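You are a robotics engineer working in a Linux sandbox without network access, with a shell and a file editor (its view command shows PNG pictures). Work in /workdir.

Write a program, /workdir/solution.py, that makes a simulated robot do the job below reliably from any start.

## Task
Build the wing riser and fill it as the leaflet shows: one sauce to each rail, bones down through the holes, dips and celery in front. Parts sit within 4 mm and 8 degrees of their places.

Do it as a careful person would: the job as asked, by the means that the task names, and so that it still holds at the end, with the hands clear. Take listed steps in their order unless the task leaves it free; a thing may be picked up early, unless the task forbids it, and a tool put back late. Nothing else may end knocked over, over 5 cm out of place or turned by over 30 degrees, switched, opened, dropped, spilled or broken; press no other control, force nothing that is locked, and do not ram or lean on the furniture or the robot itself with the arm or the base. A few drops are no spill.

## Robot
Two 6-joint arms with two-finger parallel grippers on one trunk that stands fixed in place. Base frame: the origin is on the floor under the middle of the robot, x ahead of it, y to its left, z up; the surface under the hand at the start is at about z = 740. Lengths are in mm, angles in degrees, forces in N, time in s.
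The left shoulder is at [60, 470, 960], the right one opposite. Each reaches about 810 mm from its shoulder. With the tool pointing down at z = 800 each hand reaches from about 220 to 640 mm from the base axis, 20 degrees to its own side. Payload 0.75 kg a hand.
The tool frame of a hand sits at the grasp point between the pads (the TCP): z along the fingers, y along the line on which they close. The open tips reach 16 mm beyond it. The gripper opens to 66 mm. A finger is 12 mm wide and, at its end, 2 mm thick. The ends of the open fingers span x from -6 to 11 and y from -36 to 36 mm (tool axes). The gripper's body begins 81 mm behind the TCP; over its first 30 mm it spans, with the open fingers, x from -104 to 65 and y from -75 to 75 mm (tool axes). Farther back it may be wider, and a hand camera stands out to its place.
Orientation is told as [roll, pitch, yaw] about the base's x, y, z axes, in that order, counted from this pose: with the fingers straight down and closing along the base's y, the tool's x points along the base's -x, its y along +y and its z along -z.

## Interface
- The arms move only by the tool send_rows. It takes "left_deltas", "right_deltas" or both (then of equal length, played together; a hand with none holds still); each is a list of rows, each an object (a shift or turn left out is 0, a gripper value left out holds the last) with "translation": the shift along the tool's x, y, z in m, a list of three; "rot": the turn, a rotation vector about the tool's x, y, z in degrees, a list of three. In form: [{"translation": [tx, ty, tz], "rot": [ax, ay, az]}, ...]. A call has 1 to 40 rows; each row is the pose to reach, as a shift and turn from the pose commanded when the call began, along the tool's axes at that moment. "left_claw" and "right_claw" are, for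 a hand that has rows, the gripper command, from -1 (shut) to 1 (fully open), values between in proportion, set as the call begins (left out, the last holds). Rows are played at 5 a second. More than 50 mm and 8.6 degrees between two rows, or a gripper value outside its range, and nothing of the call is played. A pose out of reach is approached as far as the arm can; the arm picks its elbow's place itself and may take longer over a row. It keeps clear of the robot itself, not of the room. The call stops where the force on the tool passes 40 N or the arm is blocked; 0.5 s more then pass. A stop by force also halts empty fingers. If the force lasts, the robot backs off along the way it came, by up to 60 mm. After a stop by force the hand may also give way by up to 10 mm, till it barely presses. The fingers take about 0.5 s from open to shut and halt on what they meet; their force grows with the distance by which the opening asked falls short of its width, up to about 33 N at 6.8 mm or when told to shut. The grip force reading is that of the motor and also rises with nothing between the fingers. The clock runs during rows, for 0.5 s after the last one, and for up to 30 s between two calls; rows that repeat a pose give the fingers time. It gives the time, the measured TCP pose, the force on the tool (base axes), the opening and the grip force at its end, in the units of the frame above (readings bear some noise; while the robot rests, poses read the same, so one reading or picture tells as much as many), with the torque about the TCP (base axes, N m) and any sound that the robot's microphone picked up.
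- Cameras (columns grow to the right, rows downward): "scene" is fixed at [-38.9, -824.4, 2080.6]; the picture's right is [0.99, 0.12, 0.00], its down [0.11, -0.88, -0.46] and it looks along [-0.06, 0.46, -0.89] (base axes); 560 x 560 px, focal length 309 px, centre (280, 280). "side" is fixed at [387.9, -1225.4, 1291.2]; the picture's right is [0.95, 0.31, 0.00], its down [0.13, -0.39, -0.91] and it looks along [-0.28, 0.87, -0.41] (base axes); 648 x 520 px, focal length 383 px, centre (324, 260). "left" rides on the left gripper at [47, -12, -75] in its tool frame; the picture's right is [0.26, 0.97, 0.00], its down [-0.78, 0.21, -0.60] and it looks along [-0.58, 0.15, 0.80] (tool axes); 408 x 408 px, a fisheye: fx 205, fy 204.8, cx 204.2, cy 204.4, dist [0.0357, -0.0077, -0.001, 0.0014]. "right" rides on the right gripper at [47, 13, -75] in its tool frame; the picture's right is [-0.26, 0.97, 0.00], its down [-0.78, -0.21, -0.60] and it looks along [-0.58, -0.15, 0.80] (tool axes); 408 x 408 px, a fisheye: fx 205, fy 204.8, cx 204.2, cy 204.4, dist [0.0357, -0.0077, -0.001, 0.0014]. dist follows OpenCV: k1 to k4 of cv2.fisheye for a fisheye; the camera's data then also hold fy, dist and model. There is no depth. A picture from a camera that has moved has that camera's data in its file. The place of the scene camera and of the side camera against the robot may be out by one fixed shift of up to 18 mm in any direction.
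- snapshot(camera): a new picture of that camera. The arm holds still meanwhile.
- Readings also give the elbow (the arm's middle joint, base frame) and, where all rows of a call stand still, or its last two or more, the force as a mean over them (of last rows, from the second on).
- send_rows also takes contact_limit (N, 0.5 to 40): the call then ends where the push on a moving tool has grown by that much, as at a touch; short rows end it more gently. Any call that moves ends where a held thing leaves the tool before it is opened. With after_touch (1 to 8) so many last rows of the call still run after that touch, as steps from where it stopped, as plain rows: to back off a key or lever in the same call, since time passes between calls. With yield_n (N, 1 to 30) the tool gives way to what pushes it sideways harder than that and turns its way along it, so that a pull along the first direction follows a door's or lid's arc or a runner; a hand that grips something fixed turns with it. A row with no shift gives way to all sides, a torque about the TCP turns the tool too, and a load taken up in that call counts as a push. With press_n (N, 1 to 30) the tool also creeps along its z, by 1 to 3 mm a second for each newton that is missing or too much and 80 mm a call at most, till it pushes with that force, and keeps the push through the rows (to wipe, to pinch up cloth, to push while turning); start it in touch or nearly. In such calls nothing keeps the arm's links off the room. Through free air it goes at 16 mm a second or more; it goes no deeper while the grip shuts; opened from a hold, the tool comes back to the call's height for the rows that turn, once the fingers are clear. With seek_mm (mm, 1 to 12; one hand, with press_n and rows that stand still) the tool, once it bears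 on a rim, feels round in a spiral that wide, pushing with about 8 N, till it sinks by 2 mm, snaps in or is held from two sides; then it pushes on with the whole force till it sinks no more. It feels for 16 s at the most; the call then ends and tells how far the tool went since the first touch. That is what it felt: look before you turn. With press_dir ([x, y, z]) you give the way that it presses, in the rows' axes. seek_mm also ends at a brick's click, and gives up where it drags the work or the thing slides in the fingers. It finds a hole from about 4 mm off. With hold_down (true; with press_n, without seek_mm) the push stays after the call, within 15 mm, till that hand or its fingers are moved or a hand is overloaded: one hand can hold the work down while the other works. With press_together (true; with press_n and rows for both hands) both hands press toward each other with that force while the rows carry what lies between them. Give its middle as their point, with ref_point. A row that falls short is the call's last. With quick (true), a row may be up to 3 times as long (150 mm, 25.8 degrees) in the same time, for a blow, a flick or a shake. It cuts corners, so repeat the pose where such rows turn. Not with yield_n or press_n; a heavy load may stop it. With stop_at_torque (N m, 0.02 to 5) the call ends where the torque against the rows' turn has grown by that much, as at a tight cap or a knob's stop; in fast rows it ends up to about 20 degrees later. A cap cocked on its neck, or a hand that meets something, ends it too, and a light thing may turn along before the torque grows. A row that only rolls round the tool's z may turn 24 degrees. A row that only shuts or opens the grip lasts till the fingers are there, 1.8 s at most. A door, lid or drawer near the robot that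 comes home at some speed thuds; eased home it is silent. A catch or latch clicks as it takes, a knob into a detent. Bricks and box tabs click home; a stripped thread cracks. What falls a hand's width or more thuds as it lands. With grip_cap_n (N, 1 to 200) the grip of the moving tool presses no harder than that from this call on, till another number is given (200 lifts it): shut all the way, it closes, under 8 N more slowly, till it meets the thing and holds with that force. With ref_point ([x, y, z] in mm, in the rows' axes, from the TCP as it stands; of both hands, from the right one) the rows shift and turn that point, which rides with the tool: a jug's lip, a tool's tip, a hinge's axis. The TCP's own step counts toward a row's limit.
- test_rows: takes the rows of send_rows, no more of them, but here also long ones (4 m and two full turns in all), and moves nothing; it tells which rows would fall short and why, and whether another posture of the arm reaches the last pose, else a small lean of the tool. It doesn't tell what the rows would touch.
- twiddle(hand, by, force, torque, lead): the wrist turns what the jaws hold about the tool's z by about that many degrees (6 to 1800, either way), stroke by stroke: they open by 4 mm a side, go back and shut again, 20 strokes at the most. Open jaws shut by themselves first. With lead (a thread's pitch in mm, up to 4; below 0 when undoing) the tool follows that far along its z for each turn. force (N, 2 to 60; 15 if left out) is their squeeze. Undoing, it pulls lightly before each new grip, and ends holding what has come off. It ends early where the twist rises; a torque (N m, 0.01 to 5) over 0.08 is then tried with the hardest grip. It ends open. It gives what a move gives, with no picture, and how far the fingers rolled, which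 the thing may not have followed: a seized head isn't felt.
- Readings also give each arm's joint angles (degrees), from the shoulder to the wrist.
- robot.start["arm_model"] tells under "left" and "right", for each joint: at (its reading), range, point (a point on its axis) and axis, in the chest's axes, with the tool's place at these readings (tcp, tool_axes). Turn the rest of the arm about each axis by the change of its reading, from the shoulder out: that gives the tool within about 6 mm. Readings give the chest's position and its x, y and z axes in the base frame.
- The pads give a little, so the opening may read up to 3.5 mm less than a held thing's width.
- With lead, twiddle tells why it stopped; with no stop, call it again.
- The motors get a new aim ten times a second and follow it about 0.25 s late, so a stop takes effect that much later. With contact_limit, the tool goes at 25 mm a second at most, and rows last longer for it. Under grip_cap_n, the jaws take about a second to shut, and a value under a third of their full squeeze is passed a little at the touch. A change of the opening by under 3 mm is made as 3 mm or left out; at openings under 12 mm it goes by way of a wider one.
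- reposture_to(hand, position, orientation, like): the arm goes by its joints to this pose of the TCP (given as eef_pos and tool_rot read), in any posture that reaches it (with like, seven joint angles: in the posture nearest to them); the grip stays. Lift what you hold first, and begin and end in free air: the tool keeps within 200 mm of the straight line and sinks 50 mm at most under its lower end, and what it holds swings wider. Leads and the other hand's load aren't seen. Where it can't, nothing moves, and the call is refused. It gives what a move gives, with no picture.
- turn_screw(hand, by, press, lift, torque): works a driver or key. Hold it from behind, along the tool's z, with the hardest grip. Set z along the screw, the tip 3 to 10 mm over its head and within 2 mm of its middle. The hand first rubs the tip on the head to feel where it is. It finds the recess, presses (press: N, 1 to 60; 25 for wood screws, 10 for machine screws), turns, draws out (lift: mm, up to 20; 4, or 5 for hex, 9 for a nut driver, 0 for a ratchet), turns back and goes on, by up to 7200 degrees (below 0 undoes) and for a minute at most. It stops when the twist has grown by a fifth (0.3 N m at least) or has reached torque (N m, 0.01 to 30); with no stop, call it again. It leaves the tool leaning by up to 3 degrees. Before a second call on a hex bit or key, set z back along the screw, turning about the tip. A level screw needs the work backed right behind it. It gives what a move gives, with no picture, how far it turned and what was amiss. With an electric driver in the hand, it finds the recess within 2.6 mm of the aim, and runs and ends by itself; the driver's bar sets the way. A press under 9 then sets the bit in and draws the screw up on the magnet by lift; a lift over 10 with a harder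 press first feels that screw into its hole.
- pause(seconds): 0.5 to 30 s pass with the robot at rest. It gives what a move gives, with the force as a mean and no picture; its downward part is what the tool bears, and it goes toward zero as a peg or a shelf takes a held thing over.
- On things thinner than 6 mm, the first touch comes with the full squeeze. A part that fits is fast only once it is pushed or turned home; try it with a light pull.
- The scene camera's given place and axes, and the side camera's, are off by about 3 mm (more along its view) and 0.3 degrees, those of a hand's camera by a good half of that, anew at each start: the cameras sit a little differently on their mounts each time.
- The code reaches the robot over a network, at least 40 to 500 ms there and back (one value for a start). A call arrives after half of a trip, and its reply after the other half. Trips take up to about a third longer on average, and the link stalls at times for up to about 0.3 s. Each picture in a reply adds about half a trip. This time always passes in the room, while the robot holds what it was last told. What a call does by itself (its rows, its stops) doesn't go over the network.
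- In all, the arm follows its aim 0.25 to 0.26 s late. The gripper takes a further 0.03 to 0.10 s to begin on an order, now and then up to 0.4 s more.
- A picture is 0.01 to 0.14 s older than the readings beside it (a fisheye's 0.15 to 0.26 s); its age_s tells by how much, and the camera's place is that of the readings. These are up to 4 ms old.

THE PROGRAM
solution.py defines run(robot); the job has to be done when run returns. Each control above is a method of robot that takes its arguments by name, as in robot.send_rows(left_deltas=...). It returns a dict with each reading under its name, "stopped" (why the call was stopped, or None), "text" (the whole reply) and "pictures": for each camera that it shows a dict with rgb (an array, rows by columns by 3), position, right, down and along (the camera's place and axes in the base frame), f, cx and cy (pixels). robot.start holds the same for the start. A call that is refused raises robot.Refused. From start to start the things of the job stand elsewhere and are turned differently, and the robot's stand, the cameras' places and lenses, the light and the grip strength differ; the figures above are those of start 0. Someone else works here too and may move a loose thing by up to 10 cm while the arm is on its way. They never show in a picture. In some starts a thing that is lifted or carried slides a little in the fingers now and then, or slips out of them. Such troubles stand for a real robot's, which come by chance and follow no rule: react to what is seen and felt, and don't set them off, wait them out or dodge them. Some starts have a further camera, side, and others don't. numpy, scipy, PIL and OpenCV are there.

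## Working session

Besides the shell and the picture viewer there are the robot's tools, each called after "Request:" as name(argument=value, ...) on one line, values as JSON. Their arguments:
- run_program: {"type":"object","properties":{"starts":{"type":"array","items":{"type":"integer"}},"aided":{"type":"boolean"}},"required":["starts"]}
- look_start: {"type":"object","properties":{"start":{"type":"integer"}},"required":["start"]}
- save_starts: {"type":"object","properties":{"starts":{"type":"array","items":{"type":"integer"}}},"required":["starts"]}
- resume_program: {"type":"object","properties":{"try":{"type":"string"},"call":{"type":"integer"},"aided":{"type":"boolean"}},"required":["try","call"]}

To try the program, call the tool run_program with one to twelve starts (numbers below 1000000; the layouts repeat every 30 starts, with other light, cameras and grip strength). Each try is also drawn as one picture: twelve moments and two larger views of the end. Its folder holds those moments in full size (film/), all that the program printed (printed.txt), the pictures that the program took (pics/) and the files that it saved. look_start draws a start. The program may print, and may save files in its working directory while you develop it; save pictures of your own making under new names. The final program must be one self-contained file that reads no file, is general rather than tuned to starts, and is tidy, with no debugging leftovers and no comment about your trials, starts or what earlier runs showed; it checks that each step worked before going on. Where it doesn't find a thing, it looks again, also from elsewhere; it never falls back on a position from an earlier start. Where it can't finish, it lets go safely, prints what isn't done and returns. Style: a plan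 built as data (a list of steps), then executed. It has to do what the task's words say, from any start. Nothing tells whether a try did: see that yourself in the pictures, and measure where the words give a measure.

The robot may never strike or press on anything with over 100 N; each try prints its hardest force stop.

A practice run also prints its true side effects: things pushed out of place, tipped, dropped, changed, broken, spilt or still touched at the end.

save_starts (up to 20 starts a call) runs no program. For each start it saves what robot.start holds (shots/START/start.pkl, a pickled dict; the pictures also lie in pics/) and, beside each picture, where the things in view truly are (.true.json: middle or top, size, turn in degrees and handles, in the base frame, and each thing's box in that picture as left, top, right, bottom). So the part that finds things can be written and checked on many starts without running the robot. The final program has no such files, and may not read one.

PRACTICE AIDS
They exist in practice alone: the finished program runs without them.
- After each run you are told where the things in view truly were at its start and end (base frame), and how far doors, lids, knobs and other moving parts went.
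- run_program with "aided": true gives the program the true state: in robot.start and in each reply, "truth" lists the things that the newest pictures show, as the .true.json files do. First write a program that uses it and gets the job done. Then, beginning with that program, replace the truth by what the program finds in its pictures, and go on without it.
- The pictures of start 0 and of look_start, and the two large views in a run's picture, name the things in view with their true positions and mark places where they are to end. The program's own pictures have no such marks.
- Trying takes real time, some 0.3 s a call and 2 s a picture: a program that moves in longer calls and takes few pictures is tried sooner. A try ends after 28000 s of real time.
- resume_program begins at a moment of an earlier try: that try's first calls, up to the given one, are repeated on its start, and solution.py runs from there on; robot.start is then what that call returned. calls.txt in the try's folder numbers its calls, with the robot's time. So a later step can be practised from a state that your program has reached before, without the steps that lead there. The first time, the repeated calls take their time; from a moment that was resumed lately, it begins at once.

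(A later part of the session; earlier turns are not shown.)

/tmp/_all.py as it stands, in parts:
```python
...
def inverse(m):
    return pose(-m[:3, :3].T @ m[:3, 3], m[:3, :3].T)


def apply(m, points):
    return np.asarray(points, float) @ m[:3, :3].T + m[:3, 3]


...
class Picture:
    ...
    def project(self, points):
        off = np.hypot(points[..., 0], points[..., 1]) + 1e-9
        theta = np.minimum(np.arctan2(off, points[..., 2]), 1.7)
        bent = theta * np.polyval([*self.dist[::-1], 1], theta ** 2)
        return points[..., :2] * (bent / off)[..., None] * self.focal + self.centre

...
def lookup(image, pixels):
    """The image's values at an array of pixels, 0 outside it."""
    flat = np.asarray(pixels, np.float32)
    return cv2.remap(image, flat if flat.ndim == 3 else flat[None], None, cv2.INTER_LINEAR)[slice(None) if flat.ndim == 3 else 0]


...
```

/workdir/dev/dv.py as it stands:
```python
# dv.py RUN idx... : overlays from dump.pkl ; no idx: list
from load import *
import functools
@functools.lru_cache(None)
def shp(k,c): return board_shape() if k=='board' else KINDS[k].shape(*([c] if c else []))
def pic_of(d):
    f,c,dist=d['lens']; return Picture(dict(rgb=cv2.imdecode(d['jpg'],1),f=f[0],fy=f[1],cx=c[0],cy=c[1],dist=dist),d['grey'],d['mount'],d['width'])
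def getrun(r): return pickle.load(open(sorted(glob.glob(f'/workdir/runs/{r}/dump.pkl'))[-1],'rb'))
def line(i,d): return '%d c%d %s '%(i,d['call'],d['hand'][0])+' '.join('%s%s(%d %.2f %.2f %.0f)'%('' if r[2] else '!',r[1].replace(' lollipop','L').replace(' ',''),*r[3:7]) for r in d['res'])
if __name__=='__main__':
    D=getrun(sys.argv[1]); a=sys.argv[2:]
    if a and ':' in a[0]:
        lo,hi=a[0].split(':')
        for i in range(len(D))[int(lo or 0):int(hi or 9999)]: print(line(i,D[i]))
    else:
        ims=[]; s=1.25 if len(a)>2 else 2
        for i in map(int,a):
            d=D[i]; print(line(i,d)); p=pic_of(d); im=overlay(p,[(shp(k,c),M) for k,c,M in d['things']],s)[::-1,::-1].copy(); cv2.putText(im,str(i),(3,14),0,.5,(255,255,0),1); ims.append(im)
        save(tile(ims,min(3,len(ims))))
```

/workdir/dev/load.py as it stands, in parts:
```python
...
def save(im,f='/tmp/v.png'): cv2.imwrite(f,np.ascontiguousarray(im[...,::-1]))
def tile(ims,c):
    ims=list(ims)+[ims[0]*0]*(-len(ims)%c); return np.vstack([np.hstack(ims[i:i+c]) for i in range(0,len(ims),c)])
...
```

```bash
cd /workdir/dev; python3 dv.py 019_start30 244:274 | cut -c1-200; python3 dv.py 019_start30 246 247 250 251 270 271 >/dev/null
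```

```text
244 c589 r 
245 c590 l !board(10 0.60 0.59 0) rail(101 0.84 0.98 1) yellowL(53 0.72 0.71 1) !rail(7 0.86 1.00 0) !side(11 0.91 1.00 1) !pan(0 0.00 0.00 0) !side(0 0.00 0.00 0) yellowL(43 0.95 0.89 7) board(192 0.
246 c592 r 
247 c593 l !rail(11 0.91 1.00 0) rail(103 0.85 0.99 1) yellowL(52 0.77 0.84 1) !board(13 0.38 0.35 0) side(14 0.86 1.00 0) !pan(6 0.00 1.00 0) !side(0 0.00 0.00 0) yellowL(45 0.98 0.82 3) board(189 0.
248 c595 r 
249 c596 l rail(14 0.93 1.00 0) rail(115 0.88 0.99 0) yellowL(48 0.75 0.73 0) !board(16 0.25 0.21 0) side(15 0.93 1.00 0) !pan(9 0.00 1.00 0) !side(0 0.00 0.00 0) yellowL(50 0.98 0.78 2) board(192 0.6
250 c598 r 
251 c599 l rail(34 0.94 1.00 3) rail(118 0.86 0.99 10) yellowL(45 0.67 0.81 0) !board(30 0.00 0.00 0) side(14 1.00 1.00 1) !pan(25 0.00 1.00 0) !side(0 0.00 0.00 0) yellowL(60 0.77 0.64 4) board(187 0
252 c601 r 
253 c602 l !board(13 0.46 0.35 0) rail(114 0.84 0.99 0) yellowL(55 0.78 0.87 1) !rail(10 0.90 1.00 0) side(13 0.92 1.00 1) !pan(0 0.00 0.00 0) !side(0 0.00 0.00 0) yellowL(45 0.96 0.85 0) board(190 0.
254 c604 r 
255 c605 l !rail(6 0.83 1.00 0) rail(115 0.90 0.96 1) yellowL(62 0.63 0.67 1) side(15 0.93 1.00 1) !pan(0 0.00 0.00 0) !side(0 0.00 0.00 0) yellowL(40 0.55 0.55 1) !yellowL(20 0.55 0.47 2) board(165 0
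256 c607 r 
257 c608 l !rail(0 0.00 1.00 0) rail(98 0.91 0.95 0) yellowL(62 0.61 0.64 0) side(14 1.00 1.00 1) yellowL(36 0.67 0.60 0) !yellowL(16 0.44 0.30 1) !brownL(6 0.67 0.57 0) !redL(0 0.00 0.00 0) board(151
258 c610 r 
259 c611 l !rail(0 0.00 0.00 0) rail(99 0.77 0.96 0) yellowL(65 0.63 0.65 0) !side(11 1.00 0.99 1) !yellowL(34 0.68 0.53 1) !yellowL(14 0.43 0.29 1) !brownL(0 0.00 0.00 0) board(137 0.66 0.97 0) rail(
260 c613 r 
261 c614 l rail(12 0.75 0.98 0) rail(109 0.84 0.98 2) yellowL(63 0.65 0.66 0) side(14 1.00 1.00 1) !pan(0 0.00 0.00 0) yellowL(37 0.62 0.58 0) !yellowL(15 0.40 0.37 2) !brownL(10 1.00 0.75 1) board(14
262 c616 r 
263 c617 l rail(16 0.75 0.99 3) rail(117 0.86 0.97 4) yellowL(64 0.64 0.67 0) !pan(0 0.00 0.00 0) side(15 1.00 1.00 3) !side(0 0.00 0.00 0) !yellowL(40 0.62 0.55 0) !yellowL(18 0.67 0.37 2) board(144 
264 c619 r 
265 c620 l !rail(4 0.75 1.00 0) rail(98 0.86 0.96 13) yellowL(64 0.66 0.71 10) !pan(0 0.00 0.00 0) side(13 1.00 1.00 0) yellowL(40 0.78 0.73 1) !yellowL(20 0.60 0.44 2) !brownL(10 1.00 0.75 3) board(1
266 c622 r 
267 c623 l !rail(11 0.82 0.99 1) rail(102 0.86 0.97 1) yellowL(56 0.64 0.70 2) !pan(0 0.00 0.00 0) side(14 1.00 1.00 1) yellowL(39 0.74 0.63 0) !yellowL(15 0.47 0.35 2) brownL(13 0.92 0.72 1) board(14
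268 c625 r 
269 c626 l rail(37 0.95 1.00 0) rail(116 0.85 0.94 3) yellowL(55 0.62 0.62 0) !pan(0 0.00 0.00 0) side(17 0.94 1.00 1) !side(0 0.00 0.00 0) !yellowL(46 0.63 0.54 1) !yellowL(22 0.55 0.36 1) board(127 
270 c628 r 
271 c629 l rail(71 0.97 1.00 2) rail(79 0.82 0.86 2) yellowL(48 0.48 0.61 1) !pan(0 0.00 0.00 0) side(17 1.00 1.00 1) !side(0 0.00 0.00 0) !yellowL(51 0.61 0.49 3) !yellowL(36 0.50 0.45 1) board(119 0
272 c631 r 
273 c632 l rail(27 0.96 1.00 1) rail(123 0.90 0.97 3) yellowL(61 0.57 0.70 2) !pan(0 0.00 0.00 0) side(15 1.00 1.00 1) !side(0 0.00 0.00 0) !yellowL(49 0.69 0.55 0) !yellowL(19 0.47 0.28 1) board(142 
```

View /tmp/v.png

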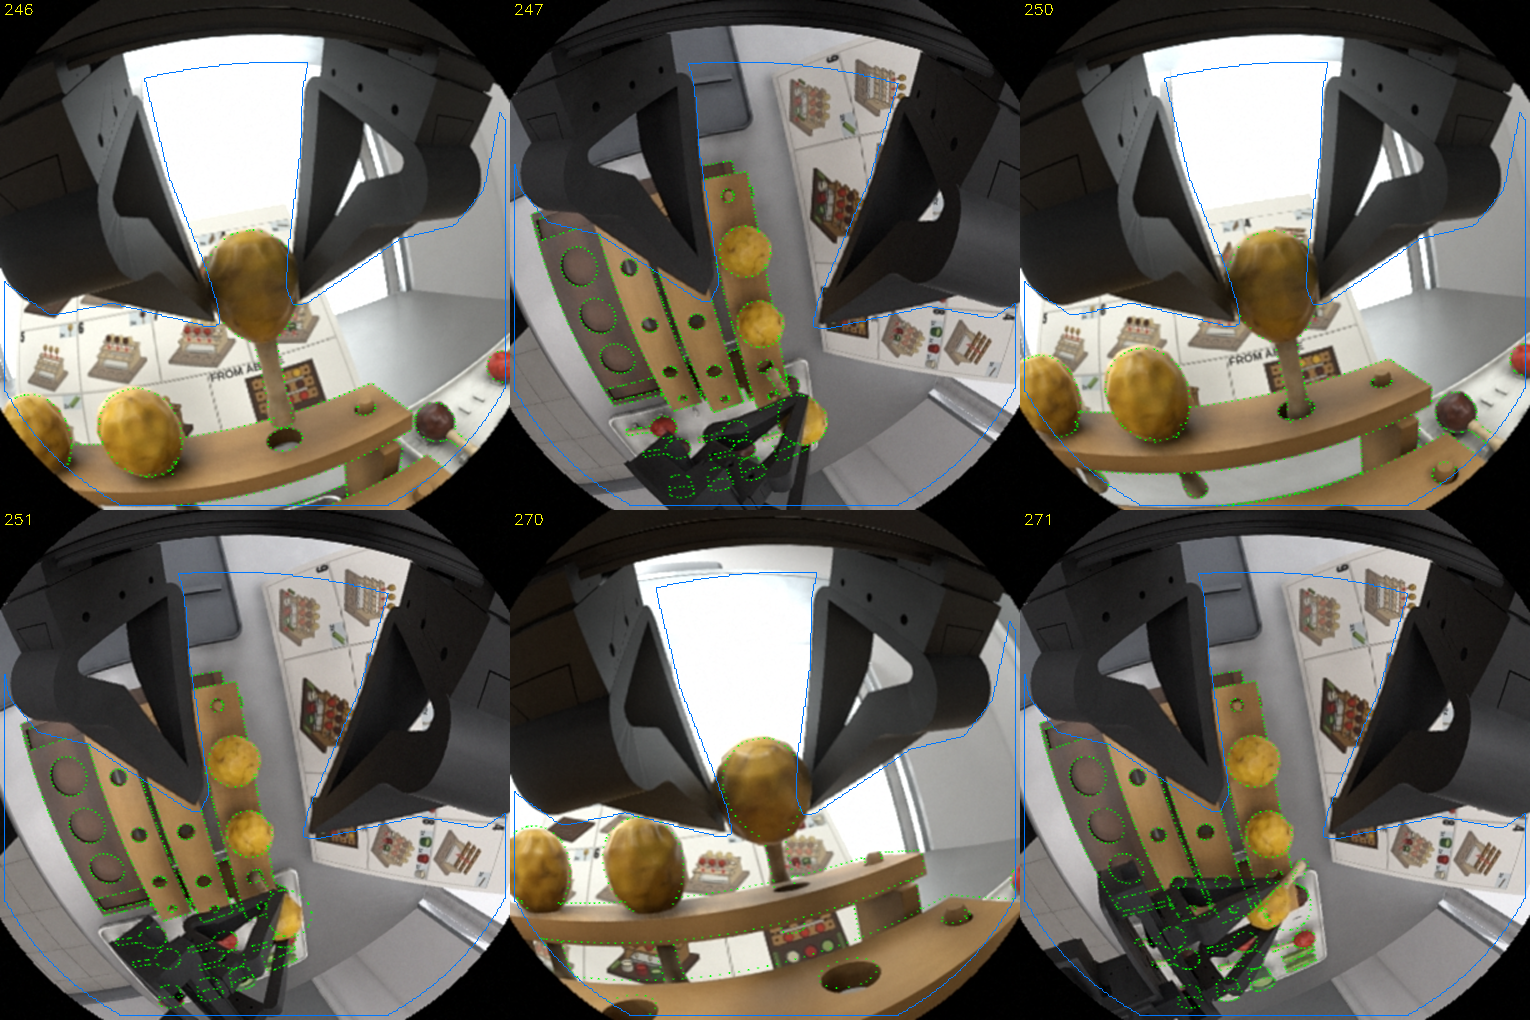

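```bash
cd /workdir; f(){ cut -c1-170 runs/$1/log.txt | grep -v "hold seen 1 of 2\| over w\|searched, missing \[\]" ; }; f 019_start42 | sed -n '22,70p'; echo; f 019_start34 | sed -n '8,60p'
```

```text
  #6 c205 p78 t234 put l cost 0.0 tilt 0
    c218 p84 t252 DOWN w off [-0.4 -0.2  5.5] rot [0.1 0.2 0.1] w8.1 F[-0.  1.  0.]
    c221 p86 t254 DOWN w off [-0.1 -0.5  1.2] rot [ 0.1  0.1 -0.1] w8.1 F[-1.  1.  6.]
    c228 p88 t266 free off [ 0.3 -0.1  0.5] rot [0.1 0.4 0. ] w25.2 F[ 4. -3. -2.]
#7 c228 p88 t266 cpu36 STEP 3 rail None
  c228 p88 t266 pick l cost 0.1 lean 30 at [ 0.   4.  11.9]
    c238 p91 t276 took w35.4 f26.3 local [ 0.  -0.5 -0.  -0.9 -0.   0.2]
  #8 c240 p92 t278 put l cost 0.0 tilt 0
    c259 p102 t305 DOWN w off [ 0.2 -0.1  6.2] rot [0.1 0.  0.1] w35.4 F[ 3. -2.  0.]
    c262 p104 t307 DOWN w off [-0.1 -1.   0.6] rot [-0.  -0.2  0.3] w35.4 F[ 2. -1.  3.]
    c268 p106 t316 free off [ 0.1 -0.9  0.3] rot [0.  0.1 0.1] w46.4 F[ 6. -4. -2.]
#9 c268 p106 t316 cpu39 STEP 4 rail None
  c268 p106 t316 pick l cost 1.9 lean 30 at [  2.  -29.   20.4]
  #10 c281 p109 t332 TROUBLE the rail is not where it was
#11 c297 p113 t347 cpu42 STEP 4 rail None
  c297 p113 t347 pick l cost 1.9 lean 30 at [  2.  -29.   20.4]
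  #12 c311 p116 t362 TROUBLE the rail is not where it was
#13 c327 p120 t377 cpu44 STEP 4 rail None
  c327 p120 t377 pick l cost 1.9 lean 30 at [  2.  -29.   20.4]
  #14 c339 p123 t389 TROUBLE the rail is not where it was
#15 c355 p127 t404 cpu45 STEP 4 rail None
  c355 p127 t404 pick l cost 1.9 lean 30 at [  2.  -29.   20.4]
  TEXT 370 send_rows left hand out of reach, approached as far as the arm can: row 1 (row 1: the arm can't take that pose from this posture; short by 0.0 mm and 4.0 degre
  #16 c371 p130 t420 TROUBLE the left arm was stopped: it fell short
#17 c373 p130 t423 cpu46 STEP 4 rail None
  c373 p130 t423 pick l cost 1.9 lean 30 at [  2.  -29.   20.4]
  #18 c377 p131 t426 TROUBLE the rail is not where it was
#19 c393 p135 t442 cpu49 STEP 4 rail None
  c393 p135 t442 pick l cost 1.8 lean 30 at [  2.  -29.   20.4]
  TEXT 408 send_rows left hand out of reach, approached as far as the arm can: row 1 (row 1: the arm can't take that pose from this posture; short by 0.0 mm and 4.0 degre
  #20 c409 p138 t458 TROUBLE the left arm was stopped: it fell short
#21 c411 p138 t461 cpu49 STEP 4 rail None
  c411 p138 t461 pick l cost 1.8 lean 30 at [  2.  -29.   20.4]

#2 c110 p36 t151 cpu27 STEP 1 side None
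  c110 p36 t151 pick l cost 0.1 lean 12 at [-11.2   0.   67.5]
    c122 p39 t168 took w8.1 f33.5 local [-0.   0.2 -0.  -0.1 -0.   0.4]
  #3 c124 p40 t170 put l cost 0.0 tilt 0
    c154 p58 t210 DOWN w off [-0.5  0.3  4.7] rot [-0.1  0.4 -0.5] w8.1 F[-3.  4.  2.]
    c157 p60 t213 DOWN w off [ 0.1 -0.8  0.7] rot [ 0.1  0.4 -0.6] w8.1 F[ 1. -0.  8.]
    c163 p62 t223 free off [ 0.2 -0.5  0.2] rot [ 0.1  0.1 -0.1] w24.9 F[ 4. -5. -1.]
#4 c163 p62 t223 cpu31 STEP 2 side None
  c163 p62 t223 pick l cost 4.3 lean 48 at [ 5.5  0.  65.6]
  #5 c168 p63 t232 TROUBLE the side is not where it was
  c185 p67 t254 searched, missing ['rail']
#6 c201 p71 t273 cpu36 STEP 2 side None
  c201 p71 t273 pick l cost 4.4 lean 48 at [ 5.5  0.  65.6]
    c212 p74 t289 took w8.4 f32.6 local [-0.  -0.2  0.  -1.7  0.  -1.3]
  #7 c214 p75 t290 over cost 3.3 at [59.2  0.  84.6]
  STOP 217 stopped in row 23 (left hand): the held thing left the tool; the commanded pose is now the measured one
  #8 c218 p75 t303 TROUBLE the left arm was stopped: stopped in row 23 (left hand): the held thing left the tool; the commanded pose is now the measured one
#9 c219 p76 t303 cpu37 STEP 2 side None
  #10 c219 p76 t303 over cost 3.3 at [59.2  0.  84.6]
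  #11 c222 p77 t306 TROUBLE the side is not where it was
  c236 p81 t323 searched, missing ['side']
  c250 p85 t342 searched, missing ['side', 'rail']
#12 c303 p100 t406 cpu54 STEP 2 side None
  c303 p100 t406 pick l cost 3.3 lean 46 at [ 5.5  0.  65.6]
  #13 c307 p101 t414 TROUBLE the side is not where it was
  c323 p105 t433 searched, missing ['side']
#14 c339 p109 t457 cpu63 STEP 2 side None
  c339 p109 t457 pick l cost 3.2 lean 60 at [ 4.8  0.  64.6]
  #15 c353 p112 t476 TROUBLE the side is not where it was
#16 c371 p116 t497 cpu65 STEP 2 side None
  c371 p116 t497 pick l cost 3.2 lean 60 at [ 4.8  0.  64.6]
  #17 c376 p117 t506 TROUBLE the side is not where it was
#18 c394 p121 t528 cpu67 STEP 2 side None
  c394 p121 t528 pick l cost 3.2 lean 61 at [ 4.8  0.  64.6]
```

```bash
cd /workdir/dev; python3 dv.py 019_start42 106:109 | cut -c1-200;  python3 dv.py 019_start34 62:63 | cut -c1-200;  python3 dv.py 019_start34 74:77 | cut -c1-200; python3 dv.py 019_start42 106 107 108 >/dev/null; cp /tmp/v.png /tmp/v1.png; python3 dv.py 019_start34 62 74 75 > /dev/null; python3 -c "
import cv2,numpy as np; cv2.imwrite('/tmp/v.png',np.vstack([cv2.imread('/tmp/v1.png'),cv2.imread('/tmp/v.png')]))"; sed -n '276,283p' ../runs/019_start42/calls.txt | cut -c1-250; sed -n '214,220p' ../runs/019_start34/calls.txt | cut -c1-250
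```

```text
106 c272 l rail(86 0.95 1.00 1) rail(193 0.98 1.00 2) board(15 0.93 0.97 0) !side(0 0.00 0.00 0) !rail(0 0.00 0.00 0) !pan(0 0.00 0.00 0)
107 c274 l rail(63 0.97 1.00 0) rail(163 0.96 1.00 2) !board(0 0.00 0.00 0) !side(0 0.00 0.00 0) !pan(0 0.00 0.00 0)
108 c276 l rail(60 1.00 1.00 0) !rail(118 0.93 1.00 65) !side(0 0.00 0.00 0) !pan(0 0.00 0.00 0)
62 c168 l rail(138 0.95 1.00 13) !side(104 0.98 1.00 55) rail(74 0.95 1.00 4) !rail(86 0.95 1.00 46)
74 c214 l rail(142 0.81 1.00 2) side(42 0.88 0.99 1) rail(93 0.95 1.00 4) rail(83 0.98 1.00 5)
75 c219 l board(153 0.86 0.97 8) side(33 0.82 0.94 1) pan(26 0.96 1.00 2) !rail(0 0.00 0.00 0) side(32 1.00 1.00 10) !rail(2 0.00 1.00 0) !rail(23 0.00 0.41 0)
76 c222 l !board(81 0.43 0.64 7) !side(41 0.00 0.00 0) !rail(0 0.00 0.00 0) !rail(0 0.00 0.00 0) pan(18 0.94 1.00 5) side(30 0.87 0.99 3)
276 326.0 s snapshot
277 327.3 s send_rows
278 328.5 s send_rows
279 329.4 s send_rows
280 330.6 s send_rows
281 332.2 s send_rows
282 332.3 s test_rows
283 334.9 s send_rows
214 290.4 s snapshot
215 291.1 s test_rows
216 296.5 s send_rows
217 302.0 s send_rows
218 302.9 s reposture_to
219 303.1 s snapshot
220 303.8 s test_rows
```

View /tmp/v.png

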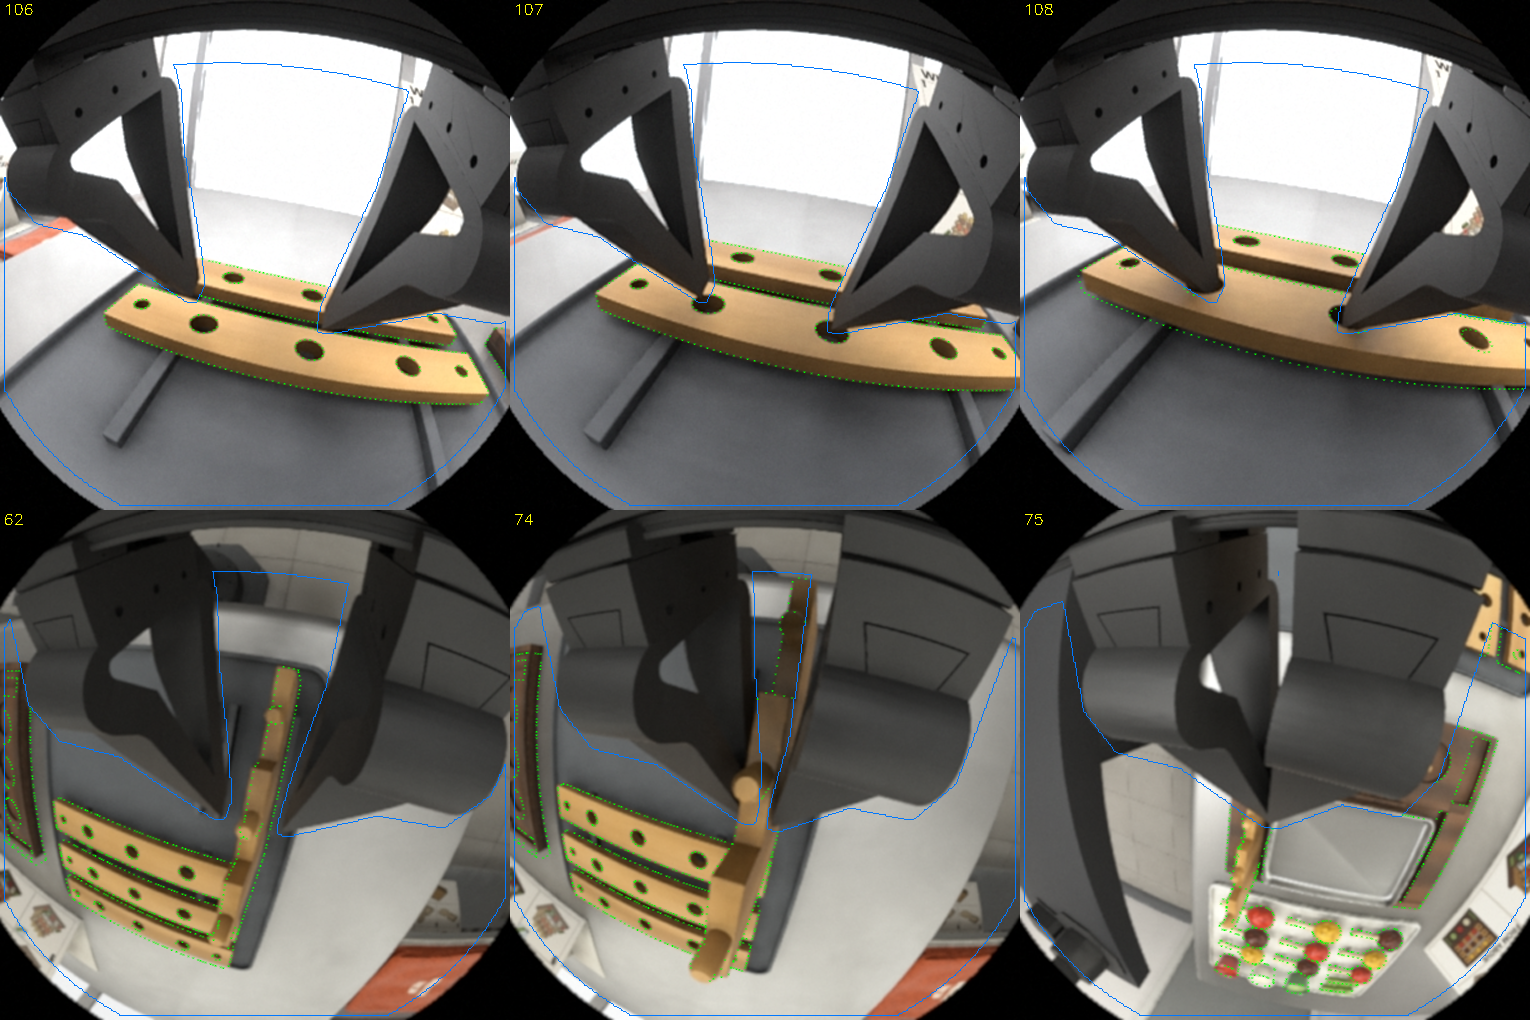

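```bash
cd /workdir; f(){ cut -c1-170 runs/$1/log.txt | grep -v "hold seen 1 of 2\| over w\|searched, missing \[\]" ; }; f 019_start48 | sed -n '/STEP 9 /,$p' | awk '!/DOWN/ || NR<25' | head -90
```

```text
#24 c634 p275 t834 cpu82 STEP 9 lollipop brown
  c634 p275 t834 pick r cost 2.5 lean 18 at [ -9.7  -1.7 -38.7]
    c644 p278 t850 took w8.0 f6.0 local [ 0.   0.3  0.   1.4 -0.   0.4]
  #25 c646 p279 t852 over cost 2.1 at [3.  0.  5.2]
  #26 c654 p281 t866 TROUBLE the brown lollipop is not where it was
  c671 p285 t889 searched, missing ['brown lollipop']
  c685 p289 t908 searched, missing ['brown lollipop']
  c702 p294 t928 searched, missing ['brown lollipop']
  c719 p299 t946 searched, missing ['brown lollipop']
  c736 p304 t968 searched, missing ['brown lollipop']
  c753 p309 t988 searched, missing ['brown lollipop']
  c770 p314 t1006 searched, missing ['brown lollipop']
  c787 p319 t1026 searched, missing ['brown lollipop']
  c804 p324 t1044 searched, missing ['brown lollipop']
  c821 p329 t1065 searched, missing ['brown lollipop']
#27 c823 p329 t1068 cpu115 STEP 9 lollipop brown
  c823 p329 t1068 pick r cost 0.0 lean 19 at [-5.5  0.   2.4]
  TEXT 824 send_rows heard: thud
    c833 p332 t1079 took w32.8 f5.2 local [ 0.  -0.3 -0.  -0.9  0.  -2.2]
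  #28 c835 p333 t1081 put r cost 0.0 tilt 0
    c849 p339 t1104 DOWN w off [-1.1  1.1 39.2] rot [-0.2  0.1  0.4] w32.8 F[-0. -0.  2.]
    c852 p341 t1106 DOWN w off [-1.3  1.1 25.4] rot [-0.1 -0.   0.3] w32.8 F[ 0. -1.  0.]
    c855 p343 t1109 DOWN w off [-1.8  1.4 13.2] rot [-0.1 -0.2  0.4] w32.8 F[1. 1. 1.]
    c858 p345 t1112 hold seen 0 of 2
  #29 c865 p347 t1124 TROUBLE the brown lollipop is not where it was
  c880 p351 t1143 searched, missing ['brown lollipop', 'brown lollipop']
  c894 p355 t1162 searched, missing ['brown lollipop', 'brown lollipop']
  c911 p360 t1182 searched, missing ['brown lollipop', 'brown lollipop']
  c928 p365 t1200 searched, missing ['brown lollipop']
  c945 p370 t1218 searched, missing ['brown lollipop']
  c962 p375 t1237 searched, missing ['brown lollipop']
  c979 p380 t1256 searched, missing ['brown lollipop']
  c996 p385 t1273 searched, missing ['brown lollipop']
  c1013 p390 t1293 searched, missing ['brown lollipop']
  c1030 p395 t1311 searched, missing ['brown lollipop']
#30 c1032 p395 t1316 cpu146 STEP 9 lollipop brown
  c1032 p395 t1316 pick r cost 0.0 lean 32 at [-4.9  0.   3.5]
    c1042 p398 t1327 took w33.4 f5.4 local [ 0.  -0.2  0.  -0.9 -0.  -2.2]
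  #31 c1044 p399 t1329 put r cost 0.0 tilt 0
  #32 c1052 p401 t1344 TROUBLE the right hand can't reach [540.  15. 915.]
  c1068 p406 t1364 searched, missing ['brown lollipop']
  c1085 p411 t1383 searched, missing ['brown lollipop']
  c1102 p416 t1401 searched, missing ['brown lollipop']
  c1119 p421 t1419 searched, missing ['brown lollipop']
    c1122 p422 t1422 hold seen 0 of 1
#33 c1122 p422 t1422 cpu154 STEP 9 lollipop brown
  #34 c1122 p422 t1422 put r cost 0.2 tilt 0
  STOP 1124 stopped in row 12 (right hand): the held thing left the tool; the commanded pose is now the measured one
  #35 c1125 p422 t1427 TROUBLE the right arm was stopped: stopped in row 12 (right hand): the held thing left the tool; the commanded pose is now the measured one
  c1140 p427 t1441 searched, missing ['brown lollipop']
  c1157 p432 t1459 searched, missing ['brown lollipop']
  c1174 p437 t1477 searched, missing ['brown lollipop']
  c1191 p442 t1495 searched, missing ['brown lollipop']
#36 c1194 p443 t1498 cpu160 STEP 9 lollipop brown
  #37 c1194 p443 t1498 TROUBLE no hand can bring the brown lollipop to its place
  c1209 p448 t1512 searched, missing ['brown lollipop']
  c1226 p453 t1530 searched, missing ['brown lollipop']
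  c1243 p458 t1548 searched, missing ['brown lollipop']
  c1260 p463 t1565 searched, missing ['brown lollipop']
  #38 c1263 p464 t1568 TROUBLE the brown lollipop is not where it was
  c1277 p468 t1585 searched, missing ['brown lollipop', 'brown lollipop']
  c1291 p472 t1604 searched, missing ['brown lollipop', 'brown lollipop']
  c1308 p477 t1623 searched, missing ['brown lollipop', 'brown lollipop']
  c1325 p482 t1640 searched, missing ['brown lollipop', 'brown lollipop']
  c1342 p487 t1659 searched, missing ['brown lollipop', 'brown lollipop']
  c1359 p492 t1678 searched, missing ['brown lollipop', 'brown lollipop']
  c1376 p497 t1696 searched, missing ['brown lollipop', 'brown lollipop']
  c1393 p502 t1712 searched, missing ['brown lollipop', 'brown lollipop']
  c1410 p507 t1731 searched, missing ['brown lollipop', 'brown lollipop']
  c1427 p512 t1748 searched, missing ['brown lollipop', 'brown lollipop']
#39 c1429 p512 t1752 cpu188 STEP 9 lollipop brown
  c1429 p512 t1752 pick r cost 2.2 lean 13 at [-5.5  0.   2.4]
  TEXT 1430 send_rows heard: thud
    c1441 p515 t1768 took w32.8 f4.4 local [ 0.  -0.3 -0.  -0.5  0.  -0.9]
  #40 c1443 p516 t1770 put r cost 0.0 tilt 0
```

View /workdir/runs/019_start34/film.png

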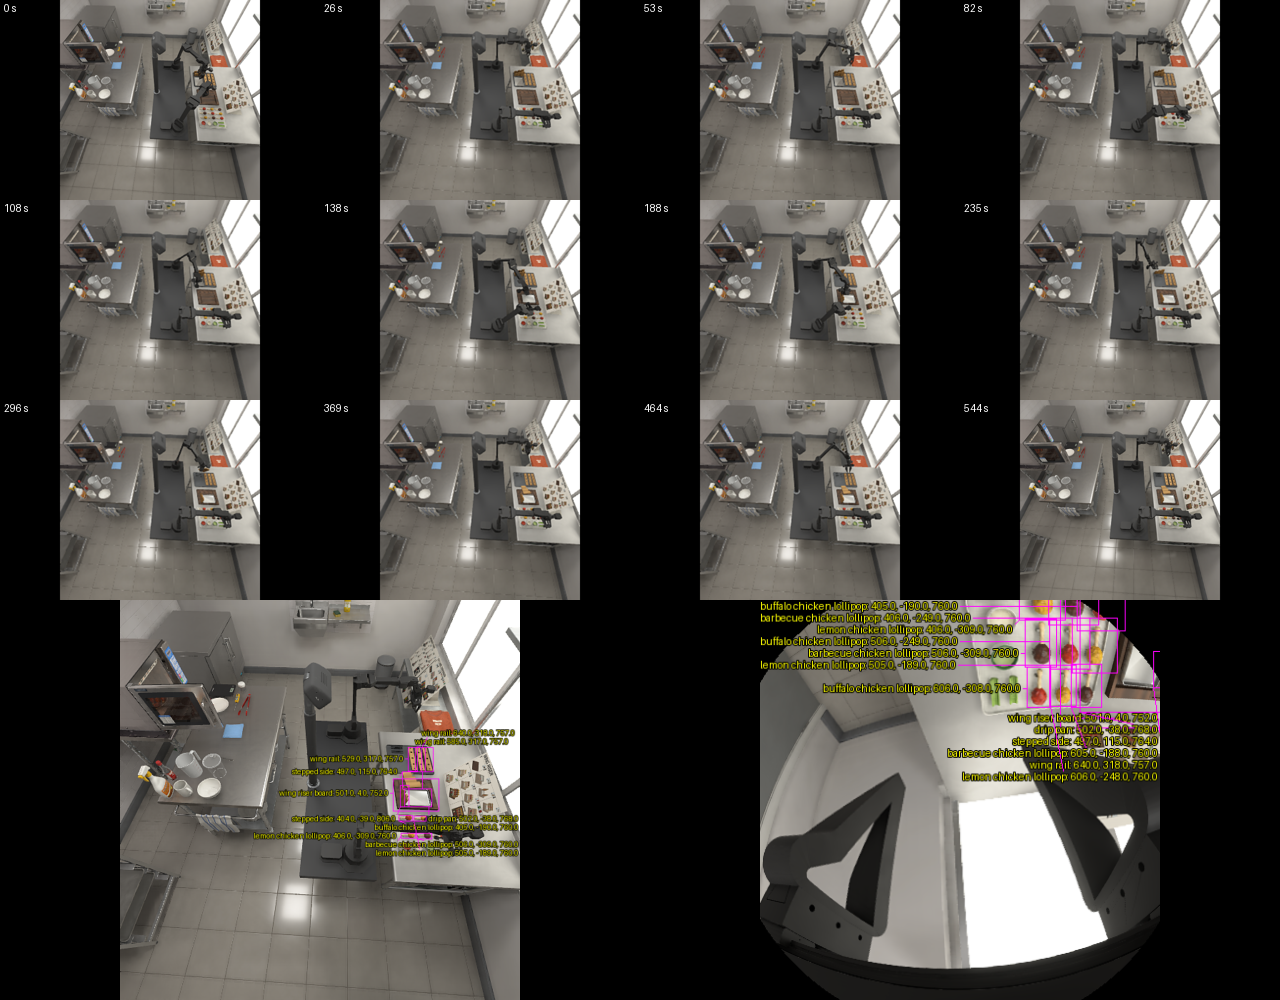

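```bash
cd /workdir/dev; python3 dv.py 019_start34 18:23 | cut -c1-220; python3 dv.py 019_start34 34:43 | cut -c1-220; python3 dv.py 019_start34 60:63 | cut -c1-220; sed -n '1,28p' ../runs/019_start34/log.txt | cut -c1-200
```

```text
18 c72 l board(36 0.81 1.00 1) pan(75 0.99 1.00 1) !side(52 0.46 0.55 1) rail(77 0.97 1.00 1) !side(0 0.00 0.00 0) rail(21 0.76 1.00 0) !rail(8 0.88 1.00 1)
19 c74 l board(15 1.00 0.98 0) pan(64 1.00 1.00 1) !side(52 0.38 0.45 1) rail(78 0.99 1.00 1) !side(0 0.00 0.00 0) !rail(8 1.00 1.00 0) !rail(0 0.00 0.00 0)
20 c76 l !side(50 0.38 0.43 2) pan(58 1.00 1.00 2) !board(0 0.00 0.00 0) rail(56 0.98 1.00 1) !side(0 0.00 0.00 0) !rail(0 0.00 0.00 0) !rail(0 0.00 0.00 0)
21 c83 l !side(8 0.25 0.74 2) pan(25 1.00 1.00 3) !board(0 0.00 0.00 0) rail(23 0.87 1.00 8) !side(0 0.00 0.00 0) rail(21 0.67 0.98 2) !rail(7 0.00 0.42 0)
22 c88 l 
34 c107 l rail(12 0.58 0.71 1) board(255 0.74 0.96 2) pan(66 1.00 1.00 1) !rail(0 0.00 0.00 0) !rail(0 0.00 0.00 0)
35 c108 r !brownL(0 0.00 0.00 0) board(240 0.74 0.74 2) pan(51 0.98 1.00 2) redL(42 0.88 0.83 0) redL(23 0.78 0.74 1) yellowL(48 0.85 0.89 1) !brownL(0 0.00 0.00 0) !yellowL(0 0.00 0.00 0)
36 c115 l side(99 0.77 0.96 26) side(81 0.93 0.99 6) !rail(24 0.29 0.92 8) !board(17 0.00 0.98 2) !rail(18 0.33 0.97 1) !rail(23 0.17 0.57 0)
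37 c118 l side(105 0.70 0.89 5) side(104 0.80 0.97 7) !rail(19 0.26 0.94 2) !board(1 0.00 0.99 0) !rail(18 0.28 0.98 1) !rail(24 0.12 0.48 0)
38 c120 l side(94 0.67 0.81 3) side(111 0.93 0.95 8) !rail(27 0.22 0.98 8) !rail(18 0.39 0.96 2) !board(0 0.00 0.00 0) !rail(19 0.11 0.53 0)
39 c124 l side(79 0.68 0.94 5) side(72 1.00 0.99 2) rail(34 0.53 0.97 18) board(39 0.62 0.75 12) !rail(11 0.36 0.62 0) !rail(7 0.57 0.78 1)
40 c129 l 
41 c130 r pan(41 1.00 1.00 1) board(111 0.65 1.00 2) side(79 0.96 0.99 3) !redL(7 0.71 0.64 0) pan(22 0.95 1.00 0) board(163 0.86 0.95 4) side(79 0.94 0.99 9) brownL(21 0.76 0.72 1) redL(51 0.88 0.88 1) !yellowL(0 0.00 0
42 c132 l 
60 c160 l pan(69 0.99 1.00 1) board(152 0.64 0.99 0) side(59 0.76 0.99 2)
61 c161 r pan(22 0.91 1.00 0) board(132 0.75 0.95 1) side(67 0.93 1.00 22) brownL(22 0.82 0.77 0) redL(45 0.80 0.90 0) !yellowL(0 0.00 0.00 0) !redL(0 0.00 0.00 0) !yellowL(0 0.00 0.00 0)
62 c168 l rail(138 0.95 1.00 13) !side(104 0.98 1.00 55) rail(74 0.95 1.00 4) !rail(86 0.95 1.00 46)
  c49 p13 t58 searched, missing 14
  c66 p18 t87 searched, missing []
#0 c68 p18 t96 cpu23 STEP 0 pan None
  c68 p18 t96 pick l cost 0.4 lean 30 at [-62.5  -5.5  17.5]
    c81 p21 t112 took w2.4 f33.5 local [ 0.   0.1  0.  -0.3 -0.   5.2]
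  #1 c83 p22 t114 put l cost 0.0 tilt 0
    c89 p24 t123 hold seen 1 of 2
    c92 p26 t127 over w off [1.1 0.5 4.5] rot [ 0.5  2.4 -0.6] w2.4 F[-3.  5.  1.]
    c95 p28 t131 over w off [-0.9  0.5  3. ] rot [ 0.1  1.3 -0.1] w2.4 F[-2.  4.  0.]
    c98 p30 t134 over w off [ 0.7 -1.3 10.4] rot [-0.1  0.1 -0.1] w2.4 F[-3.  3. -1.]
    c101 p32 t138 over w off [0.1 0.2 9.7] rot [ 0.1  0.2 -0.1] w2.4 F[-3.  5.  0.]
    c104 p34 t140 DOWN w off [ 0.4 -0.9  0.5] rot [-0.2  0.2 -0.2] w2.4 F[-4.  5.  2.]
    c110 p36 t151 free off [ 0.3 -0.4  1.3] rot [-0.4  1.1 -0. ] w21.3 F[ 3. -5. -1.]
#2 c110 p36 t151 cpu27 STEP 1 side None
  c110 p36 t151 pick l cost 0.1 lean 12 at [-11.2   0.   67.5]
    c122 p39 t168 took w8.1 f33.5 local [-0.   0.2 -0.  -0.1 -0.   0.4]
  #3 c124 p40 t170 put l cost 0.0 tilt 0
    c133 p44 t185 over w off [ 1.6  0.9 19.6] rot [-0.3 -0.2  0.4] w8.1 F[ 0. -1.  1.]
    c136 p46 t188 over w off [-0.5  1.1 14.8] rot [0.3 0.4 0.1] w8.1 F[ 1. -1.  0.]
    c139 p48 t192 over w off [ 0.8 -0.5 15.4] rot [-0.1 -0.1  0. ] w8.1 F[ 1. -1.  1.]
    c142 p50 t196 over w off [-0.5 -0.8 17.1] rot [-0.  -0.2  0.1] w8.1 F[ 0. -1.  0.]
    c145 p52 t200 over w off [ 0.2  1.9 14. ] rot [-0.1  0.5  0. ] w8.1 F[-1.  2.  1.]
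    c148 p54 t204 over w off [-0.2 -1.8 17.3] rot [ 0.1 -0.5  0. ] w8.1 F[ 2. -0.  1.]
    c151 p56 t208 over w off [ 0.4  0.7 17.9] rot [-0.1 -0.2  0.1] w8.1 F[ 1. -1.  1.]
    c154 p58 t210 DOWN w off [-0.5  0.3  4.7] rot [-0.1  0.4 -0.5] w8.1 F[-3.  4.  2.]
    c157 p60 t213 DOWN w off [ 0.1 -0.8  0.7] rot [ 0.1  0.4 -0.6] w8.1 F[ 1. -0.  8.]
    c163 p62 t223 free off [ 0.2 -0.5  0.2] rot [ 0.1  0.1 -0.1] w24.9 F[ 4. -5. -1.]
#4 c163 p62 t223 cpu31 STEP 2 side None
```

```bash
cd /workdir/dev; python3 dv.py 019_start34 9 11 18 19 20 21 >/dev/null
```

```text
(no output)
```

View /tmp/v.png

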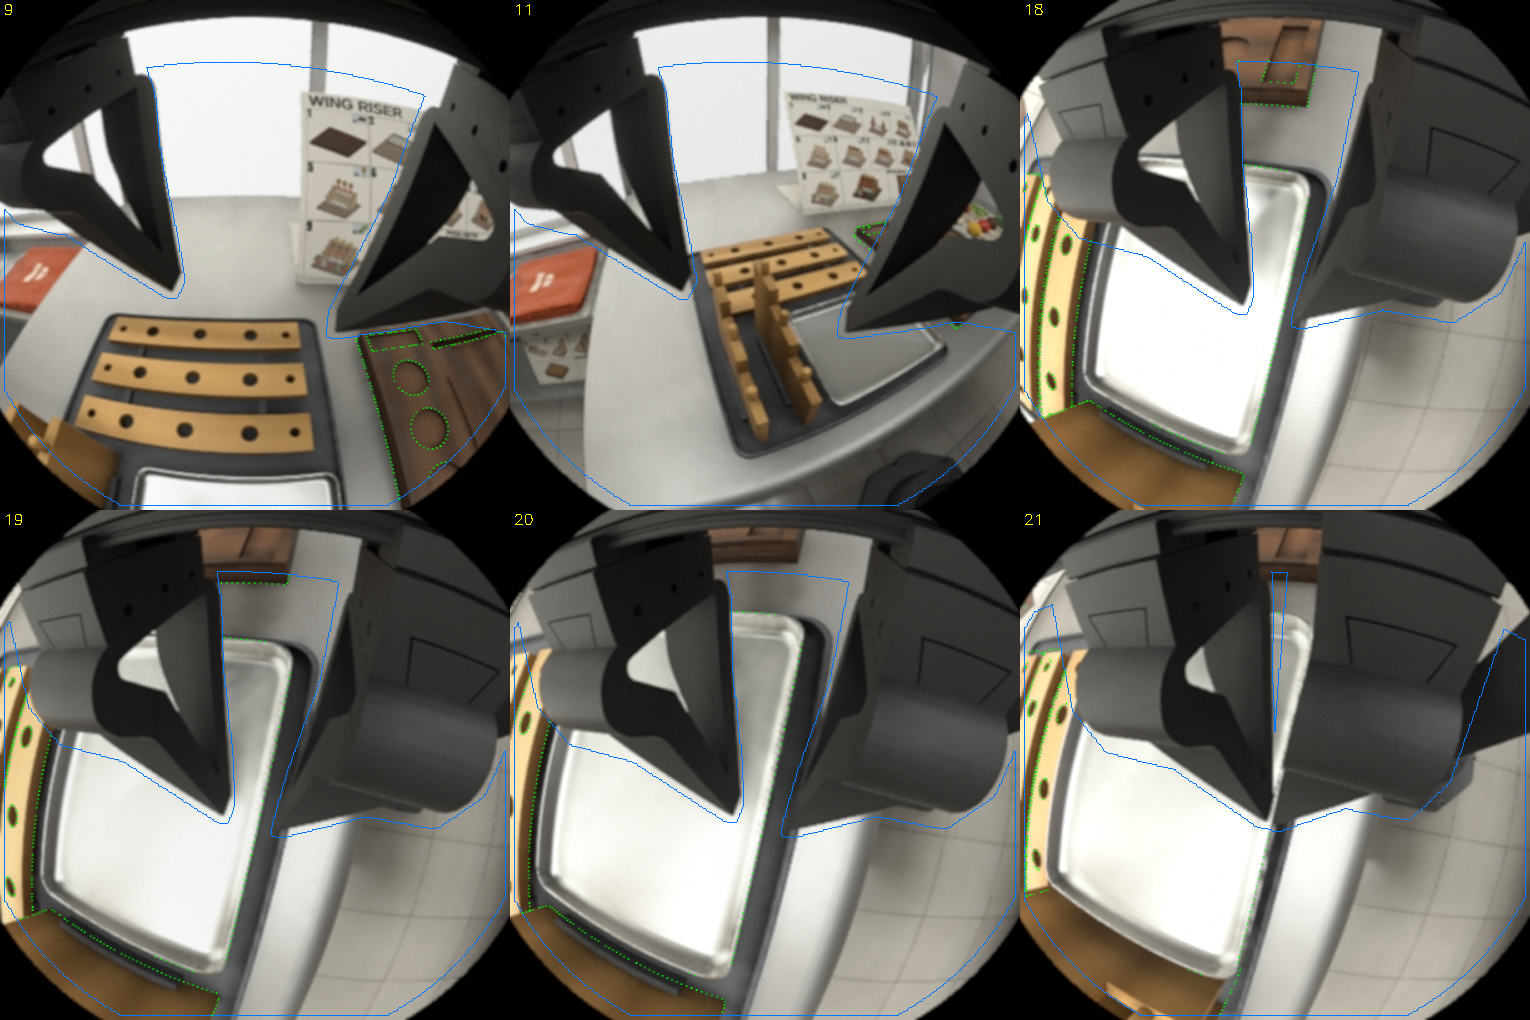

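```bash
cd /workdir/dev; cat > top.py <<'EOF'
# top.py RUN z idx:cx:cy ... rectified top views, 1 px = 0.6 mm, grid 20 mm
from dv import *
D=getrun(sys.argv[1]); ims=[]
for a in sys.argv[2:]:
    i,cx,cy,z=map(float,a.split(':')); d=D[int(i)]; p=pic_of(d); l=np.arange(-190,190,.5)
    g=np.dstack([cx-l[:,None]+0*l,cy-l+0*l[:,None],np.full((len(l),)*2,z)])
    im=lookup(p.rgb,p.project(apply(inverse(d['camera']),g))).copy(); im=(255*(im/255.)**.7).astype(np.uint8)
    for k in range(-180,181,20):
        u=int((k+190)*2); cv2.putText(im,'%d'%(cx-k),(0,u+4),0,.35,(0,255,255),1); cv2.putText(im,'%d'%(cy-k),(u-12,10),0,.33,(0,255,255),1)
        for m in range(-180,181,20): cv2.circle(im,(u,int((m+190)*2)),1,(255,0,255),-1)
    ims.append(im); print(d['camera'][:3,3])
save(tile(ims,2))
EOF
python3 - <<'EOF'
from dv import *
D=getrun('019_start30')
for i in range(8,18): c=D[i]['camera']; print(i,D[i]['hand'],c[:3,3],c[:3,2])
EOF
python3 top.py 019_start30 12:500:315:750 17:500:-300:756
```

```text
8 left [329.34 341.49 998.62] [ 0.71 -0.32 -0.62]
9 left [ 467.94  257.27 1000.96] [ 0.81 -0.01 -0.59]
10 left [498.16 489.84 998.92] [ 0.71 -0.12 -0.69]
11 left [ 298.04  407.44 1001.33] [ 0.76 -0.22 -0.61]
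12 left [377.46 281.48 998.5 ] [ 0.78  0.04 -0.62]
13 right [ 328.61 -329.62  998.58] [ 0.7   0.34 -0.62]
14 right [ 498.5  -328.06 1001.73] [ 0.6   0.53 -0.6 ]
15 right [ 467.43 -393.42 1000.59] [ 0.74  0.23 -0.63]
16 right [ 306.03 -439.12 1002.39] [ 0.75  0.29 -0.59]
17 right [ 434.02 -426.87  998.3 ] [ 0.55  0.56 -0.62]
[377.46 281.48 998.5 ]
[ 434.02 -426.87  998.3 ]
```

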